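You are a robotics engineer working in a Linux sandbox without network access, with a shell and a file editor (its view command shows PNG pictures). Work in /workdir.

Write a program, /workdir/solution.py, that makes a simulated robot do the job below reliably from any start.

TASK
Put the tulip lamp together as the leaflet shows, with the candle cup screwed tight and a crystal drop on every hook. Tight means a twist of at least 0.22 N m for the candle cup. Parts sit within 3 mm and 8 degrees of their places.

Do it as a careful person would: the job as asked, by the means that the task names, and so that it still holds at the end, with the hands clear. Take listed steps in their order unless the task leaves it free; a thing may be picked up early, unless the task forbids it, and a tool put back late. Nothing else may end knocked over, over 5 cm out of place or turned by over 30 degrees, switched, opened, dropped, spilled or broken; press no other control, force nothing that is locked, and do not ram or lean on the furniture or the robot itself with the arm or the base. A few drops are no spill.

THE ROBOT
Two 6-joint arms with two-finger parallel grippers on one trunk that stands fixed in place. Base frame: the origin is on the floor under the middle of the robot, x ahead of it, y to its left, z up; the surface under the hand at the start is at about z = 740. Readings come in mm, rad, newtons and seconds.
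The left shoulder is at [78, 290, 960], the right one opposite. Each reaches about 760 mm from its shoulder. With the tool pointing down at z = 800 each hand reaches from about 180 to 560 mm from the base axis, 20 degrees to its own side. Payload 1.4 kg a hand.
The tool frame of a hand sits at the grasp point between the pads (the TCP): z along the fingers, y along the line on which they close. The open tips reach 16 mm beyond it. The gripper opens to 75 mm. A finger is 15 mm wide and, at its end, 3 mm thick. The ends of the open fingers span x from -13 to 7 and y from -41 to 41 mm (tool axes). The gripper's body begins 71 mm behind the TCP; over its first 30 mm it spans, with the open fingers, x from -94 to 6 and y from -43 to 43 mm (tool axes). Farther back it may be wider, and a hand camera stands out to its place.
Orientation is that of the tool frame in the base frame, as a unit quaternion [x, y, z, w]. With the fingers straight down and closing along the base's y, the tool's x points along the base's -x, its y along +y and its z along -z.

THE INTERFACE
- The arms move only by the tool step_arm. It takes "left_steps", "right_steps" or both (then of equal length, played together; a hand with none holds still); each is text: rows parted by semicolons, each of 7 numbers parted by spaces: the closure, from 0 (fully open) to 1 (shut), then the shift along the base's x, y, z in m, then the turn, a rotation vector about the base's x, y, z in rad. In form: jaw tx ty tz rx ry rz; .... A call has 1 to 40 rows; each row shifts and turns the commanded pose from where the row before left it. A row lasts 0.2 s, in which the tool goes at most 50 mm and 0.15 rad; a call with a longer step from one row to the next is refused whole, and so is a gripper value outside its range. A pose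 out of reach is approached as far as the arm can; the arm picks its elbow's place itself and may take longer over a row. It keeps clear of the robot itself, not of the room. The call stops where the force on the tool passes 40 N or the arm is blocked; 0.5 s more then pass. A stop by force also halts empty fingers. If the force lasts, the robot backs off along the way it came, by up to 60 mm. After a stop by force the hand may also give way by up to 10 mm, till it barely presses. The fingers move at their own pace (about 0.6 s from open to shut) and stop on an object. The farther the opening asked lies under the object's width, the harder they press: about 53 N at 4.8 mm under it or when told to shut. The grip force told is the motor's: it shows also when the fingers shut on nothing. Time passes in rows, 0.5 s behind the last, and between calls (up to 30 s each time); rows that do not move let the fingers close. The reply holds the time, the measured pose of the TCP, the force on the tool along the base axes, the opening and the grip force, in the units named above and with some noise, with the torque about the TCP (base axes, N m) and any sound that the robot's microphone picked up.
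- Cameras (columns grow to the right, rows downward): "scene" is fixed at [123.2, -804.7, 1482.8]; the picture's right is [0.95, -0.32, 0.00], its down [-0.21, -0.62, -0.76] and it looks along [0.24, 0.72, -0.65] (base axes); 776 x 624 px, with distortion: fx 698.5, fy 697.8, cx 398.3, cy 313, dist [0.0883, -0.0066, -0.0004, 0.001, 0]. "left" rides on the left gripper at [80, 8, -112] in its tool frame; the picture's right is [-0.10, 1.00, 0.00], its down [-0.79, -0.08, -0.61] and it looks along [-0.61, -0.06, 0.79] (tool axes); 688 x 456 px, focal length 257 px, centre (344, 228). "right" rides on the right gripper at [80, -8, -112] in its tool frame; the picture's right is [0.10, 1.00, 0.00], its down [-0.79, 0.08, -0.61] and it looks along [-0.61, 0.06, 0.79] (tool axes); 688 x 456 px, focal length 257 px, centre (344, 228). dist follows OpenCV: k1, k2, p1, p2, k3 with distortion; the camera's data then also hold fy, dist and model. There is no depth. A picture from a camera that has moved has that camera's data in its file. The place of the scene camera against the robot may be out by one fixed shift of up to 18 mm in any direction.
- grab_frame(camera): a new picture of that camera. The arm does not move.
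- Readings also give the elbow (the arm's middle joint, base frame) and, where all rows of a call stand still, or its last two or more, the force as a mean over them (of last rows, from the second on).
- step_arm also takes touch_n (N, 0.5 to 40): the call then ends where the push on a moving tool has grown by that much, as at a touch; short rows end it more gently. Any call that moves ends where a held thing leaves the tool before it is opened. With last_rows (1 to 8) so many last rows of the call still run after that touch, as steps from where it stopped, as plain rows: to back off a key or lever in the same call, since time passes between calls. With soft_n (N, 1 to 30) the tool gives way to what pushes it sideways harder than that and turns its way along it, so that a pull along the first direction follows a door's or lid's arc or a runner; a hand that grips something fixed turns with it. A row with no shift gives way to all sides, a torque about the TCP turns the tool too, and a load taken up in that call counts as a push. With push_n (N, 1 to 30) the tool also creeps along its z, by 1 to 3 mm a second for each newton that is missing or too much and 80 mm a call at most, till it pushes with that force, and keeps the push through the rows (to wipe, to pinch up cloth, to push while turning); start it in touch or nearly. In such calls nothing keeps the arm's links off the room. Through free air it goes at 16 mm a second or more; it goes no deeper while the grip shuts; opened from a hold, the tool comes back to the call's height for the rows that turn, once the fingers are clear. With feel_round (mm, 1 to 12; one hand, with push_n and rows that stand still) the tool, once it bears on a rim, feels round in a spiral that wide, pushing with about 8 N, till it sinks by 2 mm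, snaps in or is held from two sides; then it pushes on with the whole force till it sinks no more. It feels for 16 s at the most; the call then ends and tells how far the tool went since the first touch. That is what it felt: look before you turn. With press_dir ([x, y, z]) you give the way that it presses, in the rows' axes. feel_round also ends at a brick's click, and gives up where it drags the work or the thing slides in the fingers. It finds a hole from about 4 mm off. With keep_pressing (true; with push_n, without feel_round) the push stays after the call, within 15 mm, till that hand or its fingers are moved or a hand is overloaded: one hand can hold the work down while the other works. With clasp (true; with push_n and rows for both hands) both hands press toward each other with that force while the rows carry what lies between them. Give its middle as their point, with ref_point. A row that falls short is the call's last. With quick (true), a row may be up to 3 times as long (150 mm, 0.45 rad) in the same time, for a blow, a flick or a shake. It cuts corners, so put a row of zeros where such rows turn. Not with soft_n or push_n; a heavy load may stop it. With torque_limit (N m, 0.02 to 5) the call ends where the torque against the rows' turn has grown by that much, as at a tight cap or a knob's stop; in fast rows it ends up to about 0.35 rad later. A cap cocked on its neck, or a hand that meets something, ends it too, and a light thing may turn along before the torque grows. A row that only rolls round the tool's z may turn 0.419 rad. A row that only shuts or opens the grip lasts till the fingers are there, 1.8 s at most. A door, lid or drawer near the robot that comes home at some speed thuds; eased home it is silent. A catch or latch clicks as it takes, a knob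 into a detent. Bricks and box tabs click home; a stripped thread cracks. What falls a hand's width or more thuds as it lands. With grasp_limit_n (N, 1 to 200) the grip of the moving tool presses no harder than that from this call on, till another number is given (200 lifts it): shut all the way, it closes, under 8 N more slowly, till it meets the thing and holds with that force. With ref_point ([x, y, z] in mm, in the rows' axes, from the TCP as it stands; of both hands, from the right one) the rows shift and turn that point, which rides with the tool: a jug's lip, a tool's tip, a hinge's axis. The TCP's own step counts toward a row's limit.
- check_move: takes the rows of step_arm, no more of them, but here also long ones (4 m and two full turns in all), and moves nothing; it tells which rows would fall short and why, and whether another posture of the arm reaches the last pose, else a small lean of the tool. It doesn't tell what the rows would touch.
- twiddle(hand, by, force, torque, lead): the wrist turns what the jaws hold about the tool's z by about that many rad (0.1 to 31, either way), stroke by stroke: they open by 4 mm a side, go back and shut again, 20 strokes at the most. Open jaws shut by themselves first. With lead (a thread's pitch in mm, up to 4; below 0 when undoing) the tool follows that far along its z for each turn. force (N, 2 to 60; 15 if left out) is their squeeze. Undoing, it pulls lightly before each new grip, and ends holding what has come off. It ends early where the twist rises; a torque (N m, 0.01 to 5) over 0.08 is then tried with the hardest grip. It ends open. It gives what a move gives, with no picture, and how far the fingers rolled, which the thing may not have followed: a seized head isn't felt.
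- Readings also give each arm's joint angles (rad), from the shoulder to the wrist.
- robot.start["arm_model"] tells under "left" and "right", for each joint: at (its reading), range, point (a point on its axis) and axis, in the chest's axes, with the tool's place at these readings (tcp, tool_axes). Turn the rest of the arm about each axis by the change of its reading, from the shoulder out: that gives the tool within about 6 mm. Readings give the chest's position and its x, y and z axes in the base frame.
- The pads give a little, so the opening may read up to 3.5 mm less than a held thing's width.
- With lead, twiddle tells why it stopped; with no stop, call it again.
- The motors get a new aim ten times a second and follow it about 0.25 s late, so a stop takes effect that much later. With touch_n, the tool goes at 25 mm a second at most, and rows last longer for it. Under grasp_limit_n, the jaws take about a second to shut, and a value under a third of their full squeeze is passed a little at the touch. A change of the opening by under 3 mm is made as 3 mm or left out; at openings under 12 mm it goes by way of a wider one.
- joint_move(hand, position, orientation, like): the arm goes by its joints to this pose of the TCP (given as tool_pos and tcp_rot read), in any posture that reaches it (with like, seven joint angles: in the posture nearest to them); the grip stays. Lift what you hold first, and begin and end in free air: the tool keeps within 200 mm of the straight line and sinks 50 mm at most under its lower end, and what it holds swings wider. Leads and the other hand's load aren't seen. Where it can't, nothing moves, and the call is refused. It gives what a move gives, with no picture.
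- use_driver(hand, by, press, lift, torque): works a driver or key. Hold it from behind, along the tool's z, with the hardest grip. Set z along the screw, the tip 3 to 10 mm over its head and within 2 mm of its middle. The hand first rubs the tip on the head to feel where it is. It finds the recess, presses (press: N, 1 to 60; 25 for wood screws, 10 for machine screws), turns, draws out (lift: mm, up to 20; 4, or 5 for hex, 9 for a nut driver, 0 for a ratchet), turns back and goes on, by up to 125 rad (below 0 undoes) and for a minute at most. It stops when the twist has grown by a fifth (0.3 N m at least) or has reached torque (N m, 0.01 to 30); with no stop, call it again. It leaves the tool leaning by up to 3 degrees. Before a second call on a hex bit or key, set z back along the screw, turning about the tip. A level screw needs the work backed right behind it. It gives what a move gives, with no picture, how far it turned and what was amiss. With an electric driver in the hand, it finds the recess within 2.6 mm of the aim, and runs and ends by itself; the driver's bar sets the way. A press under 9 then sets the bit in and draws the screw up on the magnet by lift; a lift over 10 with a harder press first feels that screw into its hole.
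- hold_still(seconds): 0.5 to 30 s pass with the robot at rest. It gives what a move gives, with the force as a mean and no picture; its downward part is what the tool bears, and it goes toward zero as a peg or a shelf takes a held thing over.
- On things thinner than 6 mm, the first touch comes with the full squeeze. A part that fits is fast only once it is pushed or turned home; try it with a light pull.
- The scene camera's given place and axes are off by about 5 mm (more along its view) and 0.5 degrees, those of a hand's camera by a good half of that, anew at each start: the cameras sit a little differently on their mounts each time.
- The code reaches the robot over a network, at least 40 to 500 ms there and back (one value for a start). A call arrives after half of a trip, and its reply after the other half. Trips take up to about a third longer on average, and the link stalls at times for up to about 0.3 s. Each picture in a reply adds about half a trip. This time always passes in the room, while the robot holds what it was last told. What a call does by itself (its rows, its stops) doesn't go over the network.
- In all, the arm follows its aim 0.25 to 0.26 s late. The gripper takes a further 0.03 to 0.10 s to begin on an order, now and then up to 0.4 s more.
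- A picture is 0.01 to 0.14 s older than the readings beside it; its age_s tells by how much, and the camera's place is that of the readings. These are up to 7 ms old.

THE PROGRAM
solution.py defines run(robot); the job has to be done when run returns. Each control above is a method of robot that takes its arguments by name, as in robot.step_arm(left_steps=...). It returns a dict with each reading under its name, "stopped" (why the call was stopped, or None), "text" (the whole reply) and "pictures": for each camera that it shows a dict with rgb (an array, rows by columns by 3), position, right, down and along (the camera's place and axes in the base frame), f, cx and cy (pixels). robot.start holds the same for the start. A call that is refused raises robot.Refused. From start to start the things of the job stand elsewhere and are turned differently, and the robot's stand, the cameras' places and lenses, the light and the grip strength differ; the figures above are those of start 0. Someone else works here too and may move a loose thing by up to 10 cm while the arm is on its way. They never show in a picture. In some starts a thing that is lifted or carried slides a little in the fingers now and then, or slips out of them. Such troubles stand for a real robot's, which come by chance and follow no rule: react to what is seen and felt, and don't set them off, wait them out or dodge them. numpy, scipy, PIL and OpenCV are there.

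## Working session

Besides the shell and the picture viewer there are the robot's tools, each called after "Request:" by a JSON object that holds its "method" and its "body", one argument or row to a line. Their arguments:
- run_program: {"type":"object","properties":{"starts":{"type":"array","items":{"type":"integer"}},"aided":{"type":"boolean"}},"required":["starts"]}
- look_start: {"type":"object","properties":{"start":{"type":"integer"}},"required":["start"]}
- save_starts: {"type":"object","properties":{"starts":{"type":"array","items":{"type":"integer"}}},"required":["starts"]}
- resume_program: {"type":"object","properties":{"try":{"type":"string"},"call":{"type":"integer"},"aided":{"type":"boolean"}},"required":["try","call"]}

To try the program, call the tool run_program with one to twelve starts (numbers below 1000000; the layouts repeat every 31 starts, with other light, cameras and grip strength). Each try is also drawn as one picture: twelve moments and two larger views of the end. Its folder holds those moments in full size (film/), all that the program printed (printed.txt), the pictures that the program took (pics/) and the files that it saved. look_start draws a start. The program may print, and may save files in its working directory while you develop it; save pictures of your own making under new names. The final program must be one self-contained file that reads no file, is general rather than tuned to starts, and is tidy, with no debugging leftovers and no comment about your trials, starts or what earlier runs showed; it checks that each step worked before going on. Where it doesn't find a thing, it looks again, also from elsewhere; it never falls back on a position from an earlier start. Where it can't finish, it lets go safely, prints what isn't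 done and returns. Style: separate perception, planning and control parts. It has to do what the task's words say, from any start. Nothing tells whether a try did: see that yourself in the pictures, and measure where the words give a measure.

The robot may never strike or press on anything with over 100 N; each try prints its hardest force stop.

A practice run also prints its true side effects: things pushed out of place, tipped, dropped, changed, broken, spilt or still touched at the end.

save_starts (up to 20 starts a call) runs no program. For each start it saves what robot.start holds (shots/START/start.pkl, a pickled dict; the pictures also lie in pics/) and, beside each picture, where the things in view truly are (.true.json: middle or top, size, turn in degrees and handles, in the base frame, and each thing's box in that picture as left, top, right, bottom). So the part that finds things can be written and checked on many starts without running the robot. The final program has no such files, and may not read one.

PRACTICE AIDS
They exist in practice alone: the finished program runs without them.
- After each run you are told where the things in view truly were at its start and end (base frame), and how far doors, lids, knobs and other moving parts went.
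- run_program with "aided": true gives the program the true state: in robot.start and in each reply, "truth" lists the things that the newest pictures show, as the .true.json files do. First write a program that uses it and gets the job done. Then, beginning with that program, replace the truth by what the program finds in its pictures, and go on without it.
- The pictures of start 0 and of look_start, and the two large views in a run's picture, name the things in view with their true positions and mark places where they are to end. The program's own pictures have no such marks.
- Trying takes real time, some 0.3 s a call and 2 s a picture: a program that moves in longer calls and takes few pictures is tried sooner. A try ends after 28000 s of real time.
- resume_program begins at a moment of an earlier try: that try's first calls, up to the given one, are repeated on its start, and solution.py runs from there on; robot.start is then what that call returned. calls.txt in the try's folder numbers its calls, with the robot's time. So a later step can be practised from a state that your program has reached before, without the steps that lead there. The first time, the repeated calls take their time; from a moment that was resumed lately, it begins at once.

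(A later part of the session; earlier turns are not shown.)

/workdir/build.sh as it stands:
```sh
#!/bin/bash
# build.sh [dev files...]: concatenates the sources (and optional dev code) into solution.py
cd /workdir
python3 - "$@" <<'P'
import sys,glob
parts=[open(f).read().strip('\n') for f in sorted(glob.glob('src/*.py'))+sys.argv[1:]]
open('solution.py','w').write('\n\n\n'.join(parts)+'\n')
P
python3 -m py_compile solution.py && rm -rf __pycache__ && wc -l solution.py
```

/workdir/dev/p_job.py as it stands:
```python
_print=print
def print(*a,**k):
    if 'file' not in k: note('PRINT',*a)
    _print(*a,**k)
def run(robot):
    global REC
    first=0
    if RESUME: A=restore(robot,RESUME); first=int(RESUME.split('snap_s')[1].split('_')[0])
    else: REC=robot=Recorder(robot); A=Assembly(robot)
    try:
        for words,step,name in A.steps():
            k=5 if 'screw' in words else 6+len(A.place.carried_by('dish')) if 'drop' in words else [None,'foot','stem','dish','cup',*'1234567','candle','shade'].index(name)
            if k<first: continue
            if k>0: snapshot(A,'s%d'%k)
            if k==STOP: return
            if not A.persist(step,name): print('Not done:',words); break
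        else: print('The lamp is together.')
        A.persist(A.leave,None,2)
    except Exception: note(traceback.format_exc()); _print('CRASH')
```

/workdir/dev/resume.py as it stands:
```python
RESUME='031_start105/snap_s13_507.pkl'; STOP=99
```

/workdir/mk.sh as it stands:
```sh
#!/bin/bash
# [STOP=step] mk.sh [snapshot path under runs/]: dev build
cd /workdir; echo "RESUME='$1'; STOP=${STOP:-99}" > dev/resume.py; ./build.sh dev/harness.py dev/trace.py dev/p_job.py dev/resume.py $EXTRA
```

```bash
cd /workdir && cat dev/harness.py dev/trace.py && ./mk.sh 031_start105/snap_s13_507.pkl
```

```text
# ---- development harness (never part of the final program) ----
import pickle, time, os, sys
np.set_printoptions(precision=1, suppress=True, linewidth=200)
_LOG = open('log.txt', 'w', buffering=1)
class Recorder:
    """Logs every call so that a run can be replayed offline."""
    def __init__(s, robot, n=0):
        s.robot, s.start, s.Refused, s.n = robot, robot.start, robot.Refused, n
        s.out = open('calls.pkl', 'wb'); s.keep('start', {}, robot.start); s.truth = {}; s.clock = 0
    def keep(s, name, args, reply):
        r = dict(reply); r['pictures'] = {c: {k: v for k, v in p.items() if k != 'rgb'} for c, p in reply.get('pictures', {}).items()}
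        pickle.dump((s.n, name, args, r), s.out); s.out.flush()
    def __getattr__(s, name):
        def call(**args):
            reply = getattr(s.robot, name)(**args); s.n += 1; s.keep(name, args, reply)
            s.clock = reply.get('clock', s.clock)
            if name == 'grab_frame' and 'truth' in reply: s.truth = reply['truth']
            if reply.get('stopped') or 'out of reach' in reply.get('text','') or name == 'twiddle' or 'feel_round' in args or 'sound' in reply.get('text', '') or 'heard' in reply.get('text', '') or 'microph' in reply.get('text', ''):
                note('REPLY', name, reply.get('stopped'), '|', ' '.join(l for l in reply.get('text', '').split('\n') if not l.startswith(('left_', 'right_', 'chest', 'clock')))[:400])
            return reply
        return call
REC = None
def note(*a):
    print('%4d %5.0fs %4.0fc' % (REC.n if REC else 0, REC.clock if REC else 0, time.process_time()), *a, file=_LOG)
# ---- tracing (dev only) ----
import traceback
_depth=[0]
def _fmt(x):
    if isinstance(x,Hand): return x.name[0].upper()
    if isinstance(x,np.ndarray) and x.shape==(4,4): return 'T%s'%x[:3,3].round(1)
    if isinstance(x,np.ndarray): return str((x*1000).round(0) if x.shape==(6,) and np.abs(x).max()<0.05 else x.round(2)) if x.size<8 else 'arr'
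    if isinstance(x,Pick): return 'Pick(%s,tilt%.0f,az%.0f)'%(x.hand.name,180-lean(x.tool)/DEG,heading(x.hold.tool[:,2])/DEG)
    if isinstance(x,Hold): return 'Hold'
    if isinstance(x,Errand): return x.name
    if isinstance(x,Way): return 'Way%.1f'%x.cost
    if isinstance(x,float): return '%.2f'%x
    if isinstance(x,(list,tuple)): return '[..%d]'%len(x)
    return '' if callable(x) else str(x)[:60]
def _trace(cls,name,after=None):
    f=getattr(cls,name)
    def g(self,*a,**k):
        if after is None: note(' '*_depth[0]+name,*[_fmt(x) for x in a])
        _depth[0]+=1
        try: r=f(self,*a,**k)
        except Trouble as e: note(' '*_depth[0]+'!!',name,e); raise
        finally: _depth[0]-=1
        if after: note(' '*_depth[0]+name,after(self,r,*a,**k))
        return r
    setattr(cls,name,g)
def _rel(W,name):
    T=inverse(W.pose('foot'))@W.pose(name); d=W.pose(name)[:3,3]-W.pose('foot')[:3,3]
    if 'drop' in name:
        e=apply(inverse(W.pose('dish'))@W.pose(name),EYE_HEIGHT*UP); r=np.hypot(*e[:2]); c=apply(W.pose(name),37*UP)-W.pose('foot')[:3,3]
        return '%s eye r%.1f side%.1f z%.1f lean%.1f c%s z%.1f'%(name,r,r*wrap(heading(e),np.pi/3),e[2],lean(T)/DEG,c[:2],d[2])
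    return '%s%s lean%.1f'%(name,d.round(1),lean(T)/DEG)
_TN={'lamp foot':'foot','lamp stem':'stem','drip dish':'dish','crystal drop':'drop','stub candle':'candle','tulip shade':'shade','candle cup':'cup'}
def _truth(W,name):
    t=REC.truth or []; t=t.get('things',t) if isinstance(t,dict) else t
    F=[x for x in t if x['name']=='lamp foot']; P=[x for x in t if _TN.get(x['name'])==kind_of(name)]
    if not F or not P: return ''
    p=min(P,key=lambda x:np.linalg.norm(np.array(x['centre'])-apply(W.pose(name),W.things[name].shape.middle)))
    return ' TRUE c%s z%s t%s ft%s'%(np.array(p['centre'][:2])-F[0]['centre'][:2],p['foot_top_z'][0]-740,p['tilt'],F[0]['tilt'])
def _look(self,r,*hands,**k):
    W=self.place; held=[h.held.name for h in W.hands if h.held]
    s=''.join(_fmt(h) for h in hands)+' '+' '.join('%s%s:%d/%d'%(k[:2],k[5:] if 'drop' in k else '',100*v.share(),v.total) for k,v in r.items() if v.total>9 and (k in held or v.share()<0.33 or v.total>150))
    if 'foot' not in W.things or 'dish' not in W.things: return s
    for n in held or (W.carried_by('foot')[-1:] if not W.carried_by('dish') or 'candle' in W.carried_by('foot') else [])+W.carried_by('dish')[-1:]: s+=' | '+_rel(W,n)+_truth(W,n)
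    return s
def _follow(self,r,hand,path,*a,**k):
    d=difference(hand.kinematics.forward(hand.q),hand.kinematics.forward(path[-1])); D=self.drives[hand]
    return '%s miss%s q%s bias%s load%s F%s %s'%(_fmt(hand),d[:3].round(1),((path[-1]-hand.q)*1000).round().astype(int),(D.bias*1000).round().astype(int),(D.load_torques(hand.q)*100).round().astype(int)[1:5],np.round(self.reply[hand.name+'_wrist_force']).astype(int),r or '')
for _n in ('survey','pick_up','approach','let_go','make_handy','set_down','watch','park','seek','put_aside','back_out','views_from'): _trace(Worker,_n)
for _n in list(vars(Assembly)):
    if callable(getattr(Assembly,_n)) and _n not in('on_axis','swing','grip_cup','look_at_lamp','sits','steps','persist') and not _n.startswith('_') and not isinstance(vars(Assembly)[_n],staticmethod): _trace(Assembly,_n)
_trace(Worker,'look',_look); _trace(Motion,'follow',_follow)
_trace(Motion,'jaws',lambda s,r,h,*a,**k:'%s %s -> %.1f'%(_fmt(h),a,h.opening))
_trace(Worker,'trim',lambda s,r,h,p,t,w,tol,**k:'%s %.2f'%(_fmt(h),np.linalg.norm(np.cross(t-apply(h.tool(),p),w))))
_trace(Motion,'twist',lambda s,r,h:r); _trace(Planner,'turning',lambda s,r,w:r and (r[0].name,'tilt %.0f start %.0f stroke %.0f'%(180-lean(r[1].tool)/DEG,r[2]/DEG,r[3]/DEG)))
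def _nudge(self,hand,change,f=Motion.nudge):
    q=hand.q; f(self,hand,change); note(' '*_depth[0]+'nudge',(change*1000).round(1)[3:5],((hand.q-q)*1000).round(1))
Motion.nudge=_nudge
_trace(Workplace,'search',lambda s,r,k,*a,**kw:'%s %s %s'%(k,r,s.pose(k)[:2,3].round() if r else ''))
_trace(Workplace,'relocate',lambda s,r,k,*a,**kw:'%s %s %s'%(k,r,s.pose(k)[:3,3].round()))
_trace(Workplace,'search_in_hand',lambda s,r,h,v,b:'INHAND %s %s %.2f'%(h.held.name,r,b.share()))
import types
def _mod():
    m=types.ModuleType(__name__); m.__dict__.update(globals()); sys.modules[__name__]=m
def restore(robot,path):
    global REC
    _mod(); A=pickle.load(open('/workdir/runs/'+path,'rb')); REC=Recorder(robot,int(path.split('_')[-1][:-4]))
    A.place.robot=A.motion.robot=REC; A.motion.reply=robot.start; return A
def snapshot(A,tag):
    _mod()
    A.place.robot=A.motion.robot=None; r=A.motion.reply; A.motion.reply=None
    pickle.dump(A,open('snap_%s_%d.pkl'%(tag,REC.n),'wb')); A.place.robot=A.motion.robot=REC; A.motion.reply=r
Drive.push=0.0
def _refine(self,views,*a,f=Workplace.refine,**k):
    r=f(self,views,*a,**k); B=list(self.things.values()); fit=Fit(views,B); fit.match(2); out=[]
    for v in views:
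        pts=[(m.body.name,fit.residuals(m)[2].astype(np.float32),(m.strength>0.3)&(np.abs(fit.residuals(m)[0])<1.2)) for m in fit.matches if m.view is v]
        out.append((getattr(v,'call',0),pts,{n:v.project(apply(b.frame.world(),b.shape.middle))[0] for n,b in self.things.items()}))
    pickle.dump(out,_OV); _OV.flush(); return r
_OV=open('overlays.pkl','wb')
Workplace.refine=_refine
def _view(self,*a,f=Workplace.view,**k):
    v=f(self,*a,**k); v.call=REC.n; return v
Workplace.view=_view
def _restore(robot,path,f=restore):
    A=f(robot,path)
    for n,b in A.place.things.items(): b.shape=SHAPES[kind_of(n)]
    return A
restore=_restore
2827 solution.py
```

```bash
cd /workdir && cat src/27_robot.py src/60_control.py
```

```text
# ======================================================================
# The robot's model
# ======================================================================

JOINTS = [0, 1, 3, 4, 5, 6]                                    # the readings that belong to real joints
MID_POSTURE = np.array([0.0, 0.3, 1.55, 0.0, np.pi / 2, 0.0])
FULL_OPENING = 75.0
CAMERA_PLACE = np.array([80.0, 0.0, -112.0])
FINGER_SECTIONS = [(16, -6, 3), (-8, -28, 7), (-34, -52, 17), (-56, -94, 34), (-70, -94, 34)]   # z, least x, thickness
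LINK_MASSES = (1.4, 1.0, 0.6, 0.8)


def rod(length, radius):
    """A capped cylinder along z."""
    return Shape(Lathe([(0, -radius, PLAIN, 0), (0.7 * radius, -0.8 * radius, PLAIN, 0), (radius, 0, PLAIN, 0),
                        (radius, length, PLAIN, 0), (0.7 * radius, length + 0.8 * radius, PLAIN, 0),
                        (0, length + radius, PLAIN, 0)]), spacing=25.0)


def between(start, end):
    """A pose at `start` whose z points to `end`."""
    z = unit(end - start)
    x = unit(cross((0.31, 0.95, 0.02), z))
    return pose(start, np.array([x, cross(z, x), z]).T)


@lru_cache(maxsize=None)
def finger_shape(opening, margin=0):
    return Shape(*(Block([(x, side * (opening / 2 + y), z + margin * (z > 0))
                          for z, back, thick in ends for x in (back - margin, 6 + margin)
                          for y in (-margin / 3, thick + margin)])
                   for side in (1, -1) for ends in zip(FINGER_SECTIONS, FINGER_SECTIONS[1:])))


def finger_borders(opening):
    """The edges of the fingers that their own camera sees."""
    paths, outward = [], []
    for side in (1, -1):
        pad = side * opening / 2
        paths += [[(7.6, pad + side * y, z) for y, z in ((2.4, 10.9), (6.8, -14), (19.3, -43.9))],
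                  [(-22.7, pad, -8), (-43.2, pad, -40)]]
        outward += [(0, side, 0), (0, -side, 0)]
    return Shape(Borders(paths, outward, BLACK))


PALM = Shape(box((-94, -48, -101), (8, 48, -70)), box((-76, -33, -200), (-10, 33, -101)))
STALK = Shape(box((-10, -14, -126), (80, 14, -110)), box((66, -23, -134), (100, 23, -100)))
TRUNK = [Shape(box((-150, -430, 805), (170, 430, 850)), spacing=25.0),
         Shape(box((-110, -90, 850), (20, 90, 1600)), spacing=40.0),
         Shape(box((10, 250, 850), (110, 350, 990)), spacing=25.0),
         Shape(box((10, -350, 850), (110, -250, 990)), spacing=25.0)]


class Kinematics:
    """One arm as its readings describe it: a swivel, three parallel hinges, a yaw and a roll."""

    def __init__(self, model, chest):
        self.range = np.array(model["range"])[JOINTS]
        self.rest = np.array(model["at"])[JOINTS]
        self.points = np.array(model["point"])[JOINTS] + chest
        self.axes = unit(np.array(model["axis"])[JOINTS])
        self.tool = pose(np.array(model["tcp"]) + chest, nearest_rotation(np.transpose(model["tool_axes"])))
        self.start_tool = self.tool
        self.tool, self.points, self.axes = self.chain(MID_POSTURE)
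        self.rest = MID_POSTURE
        self.wrist = self.points[5] + self.axes[5] * ((self.points[4] - self.points[5]) @ self.axes[5])
        self.spans = np.diff([*self.points[:4], self.wrist], axis=0) @ (1, 0, 1j)       # in the arm's own plane
        self.links = [rod(np.linalg.norm(self.points[k + 1] - self.points[k]), 43) for k in (1, 2, 3)]

    def chain(self, q):
        """The tool's pose, and a point on each joint's axis with its direction."""
        R, t = np.eye(3), np.zeros(3)
        points, axes = np.empty((6, 3)), np.empty((6, 3))
        for k, (point, axis) in enumerate(zip(self.points, self.axes)):
            points[k], axes[k] = R @ point + t, R @ axis
            R = R @ rotation(axis * (q[k] - self.rest[k]))
            t = points[k] - R @ point
        return pose(t, R) @ self.tool, points, axes

    def forward(self, q):
        return self.chain(q)[0]

    def jacobian(self, q):
        T, points, axes = self.chain(q)
        return np.r_[np.cross(axes, T[:3, 3] - points).T, axes.T]

    def joints(self, T):
        """The posture that reaches a pose, whatever the joints' ranges, or None."""
        P, A = self.points, self.axes
        motion = T @ inverse(self.tool)
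        wrist = apply(motion, self.wrist)
        swivel = angle_about(A[0], self.wrist - P[0], wrist - P[0])
        back = rotation(-swivel * A[0])
        R, wrist = back @ motion[:3, :3], P[0] + back @ (wrist - P[0])
        yaw = np.arcsin(np.clip((A[1] @ R @ A[5]) * (A[1] @ cross(A[4], A[5])), -1, 1))
        pitch = angle_about(A[1], A[5], R @ A[5])
        pitched = rotation(pitch * A[1])
        roll = angle_about(A[5], A[4], (pitched @ rotation(yaw * A[4])).T @ R @ A[4])
        span = wrist - pitched @ (self.wrist - P[3]) - P[1]
        upper, fore = P[2] - P[1], P[3] - P[2]
        cosine = (span @ span - upper @ upper - fore @ fore) / (2 * np.sqrt((upper @ upper) * (fore @ fore)))
        if abs(cosine) > 0.995:
            return None
        elbow = np.arccos(cosine) - angle_about(A[1], upper, fore)
        shoulder = angle_about(A[1], upper + rotation(elbow * A[1]) @ fore, span)
        return self.rest + [swivel, shoulder, elbow, wrap(pitch - shoulder - elbow), yaw, roll]

    def slack(self, q):
        """How far a posture is from a limit, a stretched elbow, or a wrist that lines up or stands over the swivel."""
        if q is None:
            return -1.0
        bend = angle_about(self.axes[1], self.points[2] - self.points[1], self.points[3] - self.points[2])
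        radius = (self.spans[0] + self.spans[1:] @ np.exp(-1j * np.cumsum(q[1:4] - self.rest[1:4]))).real
        return min((q - self.range[:, 0]).min(), (self.range[:, 1] - q).min(), (radius - 45) / 150,
                   (bend + q[2] - self.rest[2] - 0.15) / 2, 1.4 - abs(q[4] - np.pi / 2))

    def posture(self, angles, position, quaternion, elbow):
        """The joint angles that agree best with all of an arm's readings."""
        q = np.array(angles)[JOINTS]
        T, points, axes = self.chain(q)
        elbow_rows = np.cross(axes, points[2] - points).T * [1, 1, 0, 0, 0, 0]
        rows = np.r_[np.eye(6), self.jacobian(q), elbow_rows]
        errors = np.r_[np.zeros(6), difference(T, pose(position, Rotation.from_quat(quaternion).as_matrix())),
                       elbow - points[2]]
        noise = np.repeat([1e-3, 1e-3, 0.07, 7e-4, 0.1], 3)
        return q + np.linalg.lstsq(rows / noise[:, None], errors / noise, rcond=None)[0]

    def weight_torques(self, q):
        """What the arm's own weight puts on each joint, in N m."""
        T, points, axes = self.chain(q)
        centres = np.r_[(points[1:3] + points[2:4]) / 2, apply(T, [(-43, 0, -190), (-43, 0, -100)])]
        carried = np.arange(6)[:, None] <= [1, 2, 3, 5]
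        arms = np.cross(centres - points[:, None], -UP)
        return 9.81e-3 * (np.einsum("jkc,jc->jk", arms, axes) * carried) @ LINK_MASSES

    def link_solids(self, q):
        """The upper arm, forearm and wrist, each as a shape with its pose."""
        _, points, axes = self.chain(q)
        ends = [points[2], points[3], points[4] + 12 * axes[4]]
        return [(link, between(start, end)) for link, start, end in zip(self.links, points[1:4], ends)]
# ======================================================================
# Control: moving joints that are soft and stick
# ======================================================================

class Drive:
    """Commands one arm, leading each joint by what its friction swallows."""

    SLACK = np.array([0.0072, 0.008, 0.007, 0.012, 0.0135, 0.0105])     # rad, at no load
    SLACK_PER_TORQUE = np.array([0, 0.0016, 0.0015, 0.008, 0.004, 0])   # rad per N m
    DROOP_PER_TORQUE = np.array([0, 0.00045, 0.00055, 0.002, 0.002, 0])
    GIVE = np.array([0.0125, 0.0125, 0.0125, 0.085, 0.085, 0.085])            # rad per N m of load
    PULSE_YIELD = 0.42          # how far a joint goes per rad that a one-row pulse exceeds its sticking

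    def __init__(self, hand):
        self.hand = hand
        self.command = hand.q.copy()
        self.closure = 1 - hand.opening / FULL_OPENING
        self.bias = np.zeros(6)
        self.push = 0.0             # N, straight down

    def load_torques(self, q):
        """What the weight of the thing held, or the hand's push, puts on each joint."""
        held = self.hand.held
        T, points, axes = self.hand.kinematics.chain(q)
        point = apply(T @ held.frame.local(), held.shape.middle) if held else T[:3, 3]
        weight = 9.81 * MASSES[kind_of(held.name)] if held else 0.0
        return (weight - self.push) * (np.cross(point - points, -UP) * axes).sum(1) / 1000

    def aim(self, q, sense=0):
        """The command that holds a posture, or that drags the joints to it in the given senses."""
        own, load = self.hand.kinematics.weight_torques(q), self.load_torques(q)
        slack = self.SLACK + self.SLACK_PER_TORQUE * np.abs(own + load)
        command = q + self.bias + sense * slack - self.DROOP_PER_TORQUE * own - self.GIVE * load
        return np.clip(command, *self.hand.kinematics.range.T)

    def rest(self, q):
        """The command to stay at a posture. Friction is left to bear part of a heavy load, as a long lag counts as a block."""
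        give = self.GIVE * self.load_torques(q) * (self.push == 0)
        return self.aim(q, np.sign(give) * (np.abs(give) > 0.02) * 0.8 * ramp(np.abs(give).sum(), 0.14, 0.2))

    def commands_along(self, postures):
        """A command for each posture; joints that have next to no way to go are left to stick."""
        anchor, sense, commands = self.hand.q, np.zeros(6), []
        moving = np.ptp(np.r_[[anchor], postures], axis=0) > 0.002
        for q in postures:
            change = np.where(moving & (np.abs(q - anchor) > 0.0003), q - anchor, 0)
            sense, anchor = np.where(change == 0, sense, np.sign(change)), anchor + change
            commands.append(self.aim(q, sense))
        return commands

    def pulse(self, change):
        """Commands that make joints slip by these small angles and stick again."""
        q, sense = self.hand.q, np.sign(change)
        return [self.aim(q), self.aim(q, sense) + 0.004 * sense + change / self.PULSE_YIELD, self.aim(q + change)]

    def rows(self, commands):
        """The rows that give these commands, as (closure, shift, turn)."""
        rows, before = [], self.hand.kinematics.forward(self.command)
        for self.command in commands:
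            after = self.hand.kinematics.forward(self.command)
            step = difference(before, after)
            pieces = int(max(np.linalg.norm(step[:3]) / 49, np.linalg.norm(step[3:]) / 0.148)) + 1
            rows += [np.r_[self.closure, step[:3] / 1000 / pieces, step[3:] / pieces]] * pieces
            before = after
        return rows

    def learn(self, goal, joints, gain):
        """Take part of a free move's miss as lasting."""
        self.bias = np.clip(self.bias + gain * joints * np.clip(goal - self.hand.q, -0.015, 0.015), -0.05, 0.05)


class Motion:
    """Plays paths on the robot and keeps the hands' readings fresh."""

    def __init__(self, robot, hands):
        self.robot, self.hands = robot, hands
        self.drives = {hand: Drive(hand) for hand in hands}
        self.reply = robot.start

    def _take(self, reply):
        self.reply = reply
        for hand in self.hands:
            hand.read(reply)
        return reply

    def _play(self, hand, commands, **options):
        """Returns why the call stopped, or None."""
        rows = self.drives[hand].rows(commands)
        for first in range(0, len(rows), 40):
            text = "; ".join(" ".join(f"{x:.7f}" for x in row) for row in rows[first:first + 40])
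            reply = self._take(self.robot.step_arm(**{f"{hand.name}_steps": text}, **options))
            stopped = reply["stopped"] or ("out of reach" if "out of reach" in reply["text"] else None)
            lost = hand.held if hand.held and not hand.grips() else None
            if lost:
                lost.frame.seat(lost.frame.world(), loose(0, 0))
                hand.held = None
            if stopped:
                self.resume(hand)
            if lost:
                raise Trouble(f"the {lost.name} slipped out")
            if stopped:
                return stopped
        return None

    def resume(self, hand):
        """After a call that ended where it chose to, make the command the present posture."""
        drive = self.drives[hand]
        drive.command = drive.rest(hand.q)
        T = hand.kinematics.forward(drive.command)
        try:
            self._take(self.robot.joint_move(
                hand=hand.name, position=T[:3, 3].tolist(), orientation=Rotation.from_matrix(T[:3, :3]).as_quat().tolist(),
                like=list(self.reply[f"{hand.name}_joint angles"])))
        except self.robot.Refused:
            drive.command = hand.q.copy()

    def follow(self, hand, path, speed=200.0, free=True, **options):
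        """Go through postures at about this speed in mm/s. Returns why the call stopped, or None."""
        drive, start = self.drives[hand], hand.q
        commands = drive.commands_along(timed(hand.kinematics, [start] + list(path), speed))
        stopped = self._play(hand, commands + commands[-1:] * 2 + [drive.rest(path[-1])] * free, **options)
        if free and not stopped:
            drive.learn(path[-1], np.abs(path[-1] - start) > 0.012, 0.35)
        return stopped

    def relax(self, hand):
        """Stop pressing on whatever the hand touches."""
        self._play(hand, [self.drives[hand].aim(hand.q)])

    def bear_down(self, hand, force):
        """Push straight down with this force, also through the moves that follow."""
        drive, commands = self.drives[hand], []
        if force != drive.push:
            for drive.push in np.linspace(drive.push, force, 5)[1:]:
                commands.append(drive.aim(hand.q))
            self._play(hand, commands)

    def nudge(self, hand, change):
        """Move joints by a few mrad."""
        drive = self.drives[hand]
        change = np.where(np.abs(change) > 0.001, change, 0)
        goal = hand.q + change
        self._play(hand, drive.pulse(change))
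        drive.learn(goal, change != 0, 0.8)

    def jaws(self, hand, opening, force=200):
        drive = self.drives[hand]
        drive.closure = float(np.clip(1 - opening / FULL_OPENING, 0, 1))
        self._play(hand, [drive.command] * 2, grasp_limit_n=force)

    def twist(self, hand):
        """How hard the hand turns clockwise, seen from above."""
        return self.reply[f"{hand.name}_moment"][2]


def timed(kinematics, path, speed, row_time=0.2):
    """Postures a row apart along a path, easing in and out."""
    path = np.array(path)
    poses = [kinematics.forward(q) for q in path]
    steps = np.array([difference(a, b) for a, b in zip(poses, poses[1:])])
    lengths = np.max([np.linalg.norm(steps[:, :3], axis=1), 300 * np.linalg.norm(steps[:, 3:], axis=1),
                      300 * np.abs(np.diff(path, axis=0)).max(1)], axis=0) + 1e-6
    way = np.r_[0, np.cumsum(lengths)]
    count = int(way[-1] / (speed * row_time)) + 1
    ease = [0.3, 0.7] if count > 2 else []
    pace = np.array(ease + [1.0] * (count - len(ease)) + ease[::-1])
    stops = np.cumsum(pace) / pace.sum() * way[-1]
    return np.transpose([np.interp(stops, way, joint) for joint in path.T])
```

```bash
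cd /workdir && cat >> dev/trace.py <<'E'
def _restore2(robot,path,f=restore):
    A=f(robot,path)
    for h in A.place.hands:
        k=h.kinematics
        if not hasattr(k,'spans'): k.spans=np.diff([*k.points[:4], k.wrist], axis=0) @ (1, 0, 1j)
    return A
restore=_restore2
E
./mk.sh 031_start105/snap_s13_507.pkl
```

```text
2834 solution.py
```

Request:
{"method": "resume_program", "body": {
  "try": "031_start105",
  "call": 507,
  "aided": true
}}

```text
start 105: the program ran to its end; ended at 1219 s after 38 calls; force stops 0; side effects: none; picture: runs/037_start105/film.png
truly, at the start (base frame, mm): lamp foot middle [543.0, -15.0, 816.0], turned -105.0 degrees; lamp stem middle [378.0, 201.0, 790.0], turned 13.0 degrees; drip dish middle [361.0, -30.0, 747.0], turned 23.0 degrees; crystal drop middle [385.0, -200.0, 782.0], turned -19.0 degrees; crystal drop middle [362.0, -266.0, 782.0], turned -19.0 degrees; crystal drop middle [339.0, -332.0, 782.0], turned -19.0 degrees; crystal drop middle [451.0, -223.0, 782.0], turned -19.0 degrees; crystal drop middle [428.0, -289.0, 782.0], turned -19.0 degrees; crystal drop middle [405.0, -355.0, 782.0], turned -19.0 degrees; stub candle middle [642.0, 12.0, 780.0], turned 172.0 degrees; tulip shade middle [641.0, 184.0, 801.0], turned 107.0 degrees; candle cup middle [368.0, 313.0, 760.0], turned -29.0 degrees; prism rack middle [395.0, -278.0, 754.0], turned -109.0 degrees; candle block middle [460.0, 340.0, 752.0], turned -90.0 degrees
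truly, at the end (base frame, mm): lamp foot middle [404.0, 116.0, 816.0], turned 171.0 degrees; lamp stem middle [404.0, 115.0, 820.0], turned -86.0 degrees; drip dish middle [404.0, 116.0, 877.0], turned -56.0 degrees; crystal drop middle [462.0, 121.0, 839.0], turned -174.0 degrees; crystal drop middle [346.0, 112.0, 839.0], turned 7.0 degrees; crystal drop middle [436.0, 68.0, 839.0], turned 126.0 degrees; crystal drop middle [378.0, 64.0, 839.0], turned 65.0 degrees; crystal drop middle [371.0, 164.0, 839.0], turned -55.0 degrees; crystal drop middle [429.0, 168.0, 839.0], turned -114.0 degrees; stub candle middle [404.0, 116.0, 943.0], turned -164.0 degrees; tulip shade middle [403.0, 115.0, 964.0], turned 111.0 degrees; candle cup middle [404.0, 116.0, 900.0], turned -90.0 degrees; prism rack middle [395.0, -278.0, 754.0], turned -109.0 degrees; candle block middle [460.0, 340.0, 752.0], turned -90.0 degrees
The lamp is together.
```

```bash
cd /workdir && cat dev/p_fall.py; cat tools/lg; W=150 tools/lg 037_start105 60 follow nudge | head -50
```

```text
def _keep(A,tag,name,last,views,out):
    W=A.place
    V=[dict(rgb=np.clip(v.rgb,0,255).astype(np.uint8),f=v.f,centre=v.centre,T=v.frame.world(),screens=[(b.name,b.shape,b.frame.world()) for b in v.screens]) for v in views]
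    _mod(); pickle.dump(dict(tag=tag,name=name,last=last,views=V,things={n:W.pose(n) for n in W.things},table=W.table,truth=TRUTH.copy()),out); out.flush()
TRUTH={}
def _view2(self,*a,f=Workplace.view,**k):
    v=f(self,*a,**k); t=REC.truth or []; t=t.get('things',t) if isinstance(t,dict) else t
    for x in t: TRUTH[(x['name'],)+(tuple(x['centre']) if 'drop' in x['name'] else ())]=x
    return v
Workplace.view=_view2
def run(robot):
    global REC
    REC=robot=Recorder(robot); A=Assembly(robot); W=A.place; out=open('falls.pkl','wb')
    dice=np.random.default_rng(int(abs(robot.start['left_tool_pos'][1])*1000))
    try:
        A.survey()
        for name in ('drop','drop','drop','candle','stem','cup','dish','shade'):
            try:
                if name=='drop': name=A.planner.next_drop()
                T=W.pose(name)
                hand=A.pick_up(A.planner.lowered(name,T,30,['table','rack']))
                up=dice.choice([3,10,25,60]); side=dice.uniform(-1,1,3)*(1,1,0)*up*0.5
                A.reach(hand,shifted(hand.tool(),up*UP),shifted(hand.tool(),up*UP+side))
                last=W.pose(name); hand.held=None; del W.things[name]
                A.motion.jaws(hand,hand.opening+8); TRUTH.clear()
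                A.withdraw(hand,30)
                views=A.views_of(np.r_[last[:2,3],TABLE_Z+50],70)+[W.view()]
                W.refine(views); _keep(A,'near',name,last,views,out)
                ts=[x for x in TRUTH.values() if _TN.get(x['name'])==kind_of(name) and (kind_of(name)!='drop' or x['tilt']>5 or np.linalg.norm(x['centre'][:2]-last[:2,3])<20)]
                _print(name,'from',last[:3,3].round(),'->',[(x['centre'],x['tilt'],x['yaw'],x['foot_top_z']) for x in ts])
            except Trouble as e: _print(name,e)
        TRUTH.clear(); views=A.views_from(SURVEY); W.refine(views); _keep(A,'all',None,None,views,out)
    except Exception: note(traceback.format_exc()); _print('CRASH')
#!/bin/bash
# lg run tail [extra grep -v patterns]
r=$1; n=$2; shift 2; a=(); for p in "$@"; do a+=(-e "$p"); done
grep -v -e nudge -e jaws -e " search " -e '^    [ ~^]*[~^]' -e 'in g$' -e 'try: r=f' "${a[@]}" /workdir/runs/$r*/log.txt | sed "s/| drop . eye r5[78].*//; s/ bias.*F\[/ F[/" | tail -$n | cut -c1-${W:-190}
 507     0s    0c fit shade
 507     0s    0c  bring shade
 507     0s    0c   make_handy shade
 507     0s    1c   pick_up shade
 507     0s    1c    approach shade Pick(left,tilt28,az-33) [..1]
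 510  1154s    2c     look L fo:78/248 sh:73/220 di:75/159 | candle[  0.7   0.4 161.6] lean0.2 TRUE c[0. 0.] z163.0 t0 ft0 
 512  1157s    2c     look L sh:68/252 | candle[  0.7   0.4 161.6] lean0.2 TRUE c[0. 0.] z163.0 t0 ft0 
 514  1160s    2c     trim L 1.09
 517  1164s    2c    look L fo:72/167 sh:68/209 | shade[231.7  72.8  23.1] lean2.0 TRUE c[231.  74.] z19.0 t3 ft0
 517  1164s    2c   park R [..14]
 519  1174s    3c   watch L [..4] Way0.0
 520  1179s    3c  enter shade L 0.17
 522  1179s    4c   look LR fo:70/1791 sh:63/244 di:71/1262 cu:71/216 dr1:76/232 dr2:79/202 dr6:74/234 | shade[ -6.   -0.4 257.2] lean0.9 TRUE c[-6. -
 525  1185s    4c   look LR fo:71/1755 sh:67/303 di:73/1317 dr1:74/242 dr2:77/213 dr6:79/248 | shade[ -3.2  -1.5 181.7] lean0.6 TRUE c[-4. -2.] z181.0
 530  1193s    4c   trim L 0.89
 532  1193s    5c   look LR fo:71/1778 sh:68/289 di:73/1322 cu:67/164 dr1:75/247 dr2:79/213 dr6:78/248 | shade[  0.8   0.1 182.2] lean1.3 TRUE c[ 0. -
 532  1193s    5c   trim L 0.37
 533  1197s    5c   has_entered shade L T[403.5 111.5 740. ]
 535  1197s    5c    look LR fo:72/1762 sh:65/274 di:74/1360 dr1:77/247 dr2:80/232 dr6:78/276 | shade[ -0.6   0.6 168.3] lean2.6 TRUE c[ 0. -1.] z166.
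 536  1201s    5c  let_go L foot [..6]
 541  1205s    6c  look LR fo:71/1972 sh:66/284 di:73/1278 dr1:76/228 dr2:77/214 dr6:78/239 | candle[  0.7   0.4 161.7] lean0.5 TRUE c[0. 0.] z163.0 t
 541  1205s    6c PRINT The lamp is together.
 541  1205s    6c leave
 541  1205s    6c  back_out
 543  1209s    6c  park L
 544  1215s    6c  park R
```

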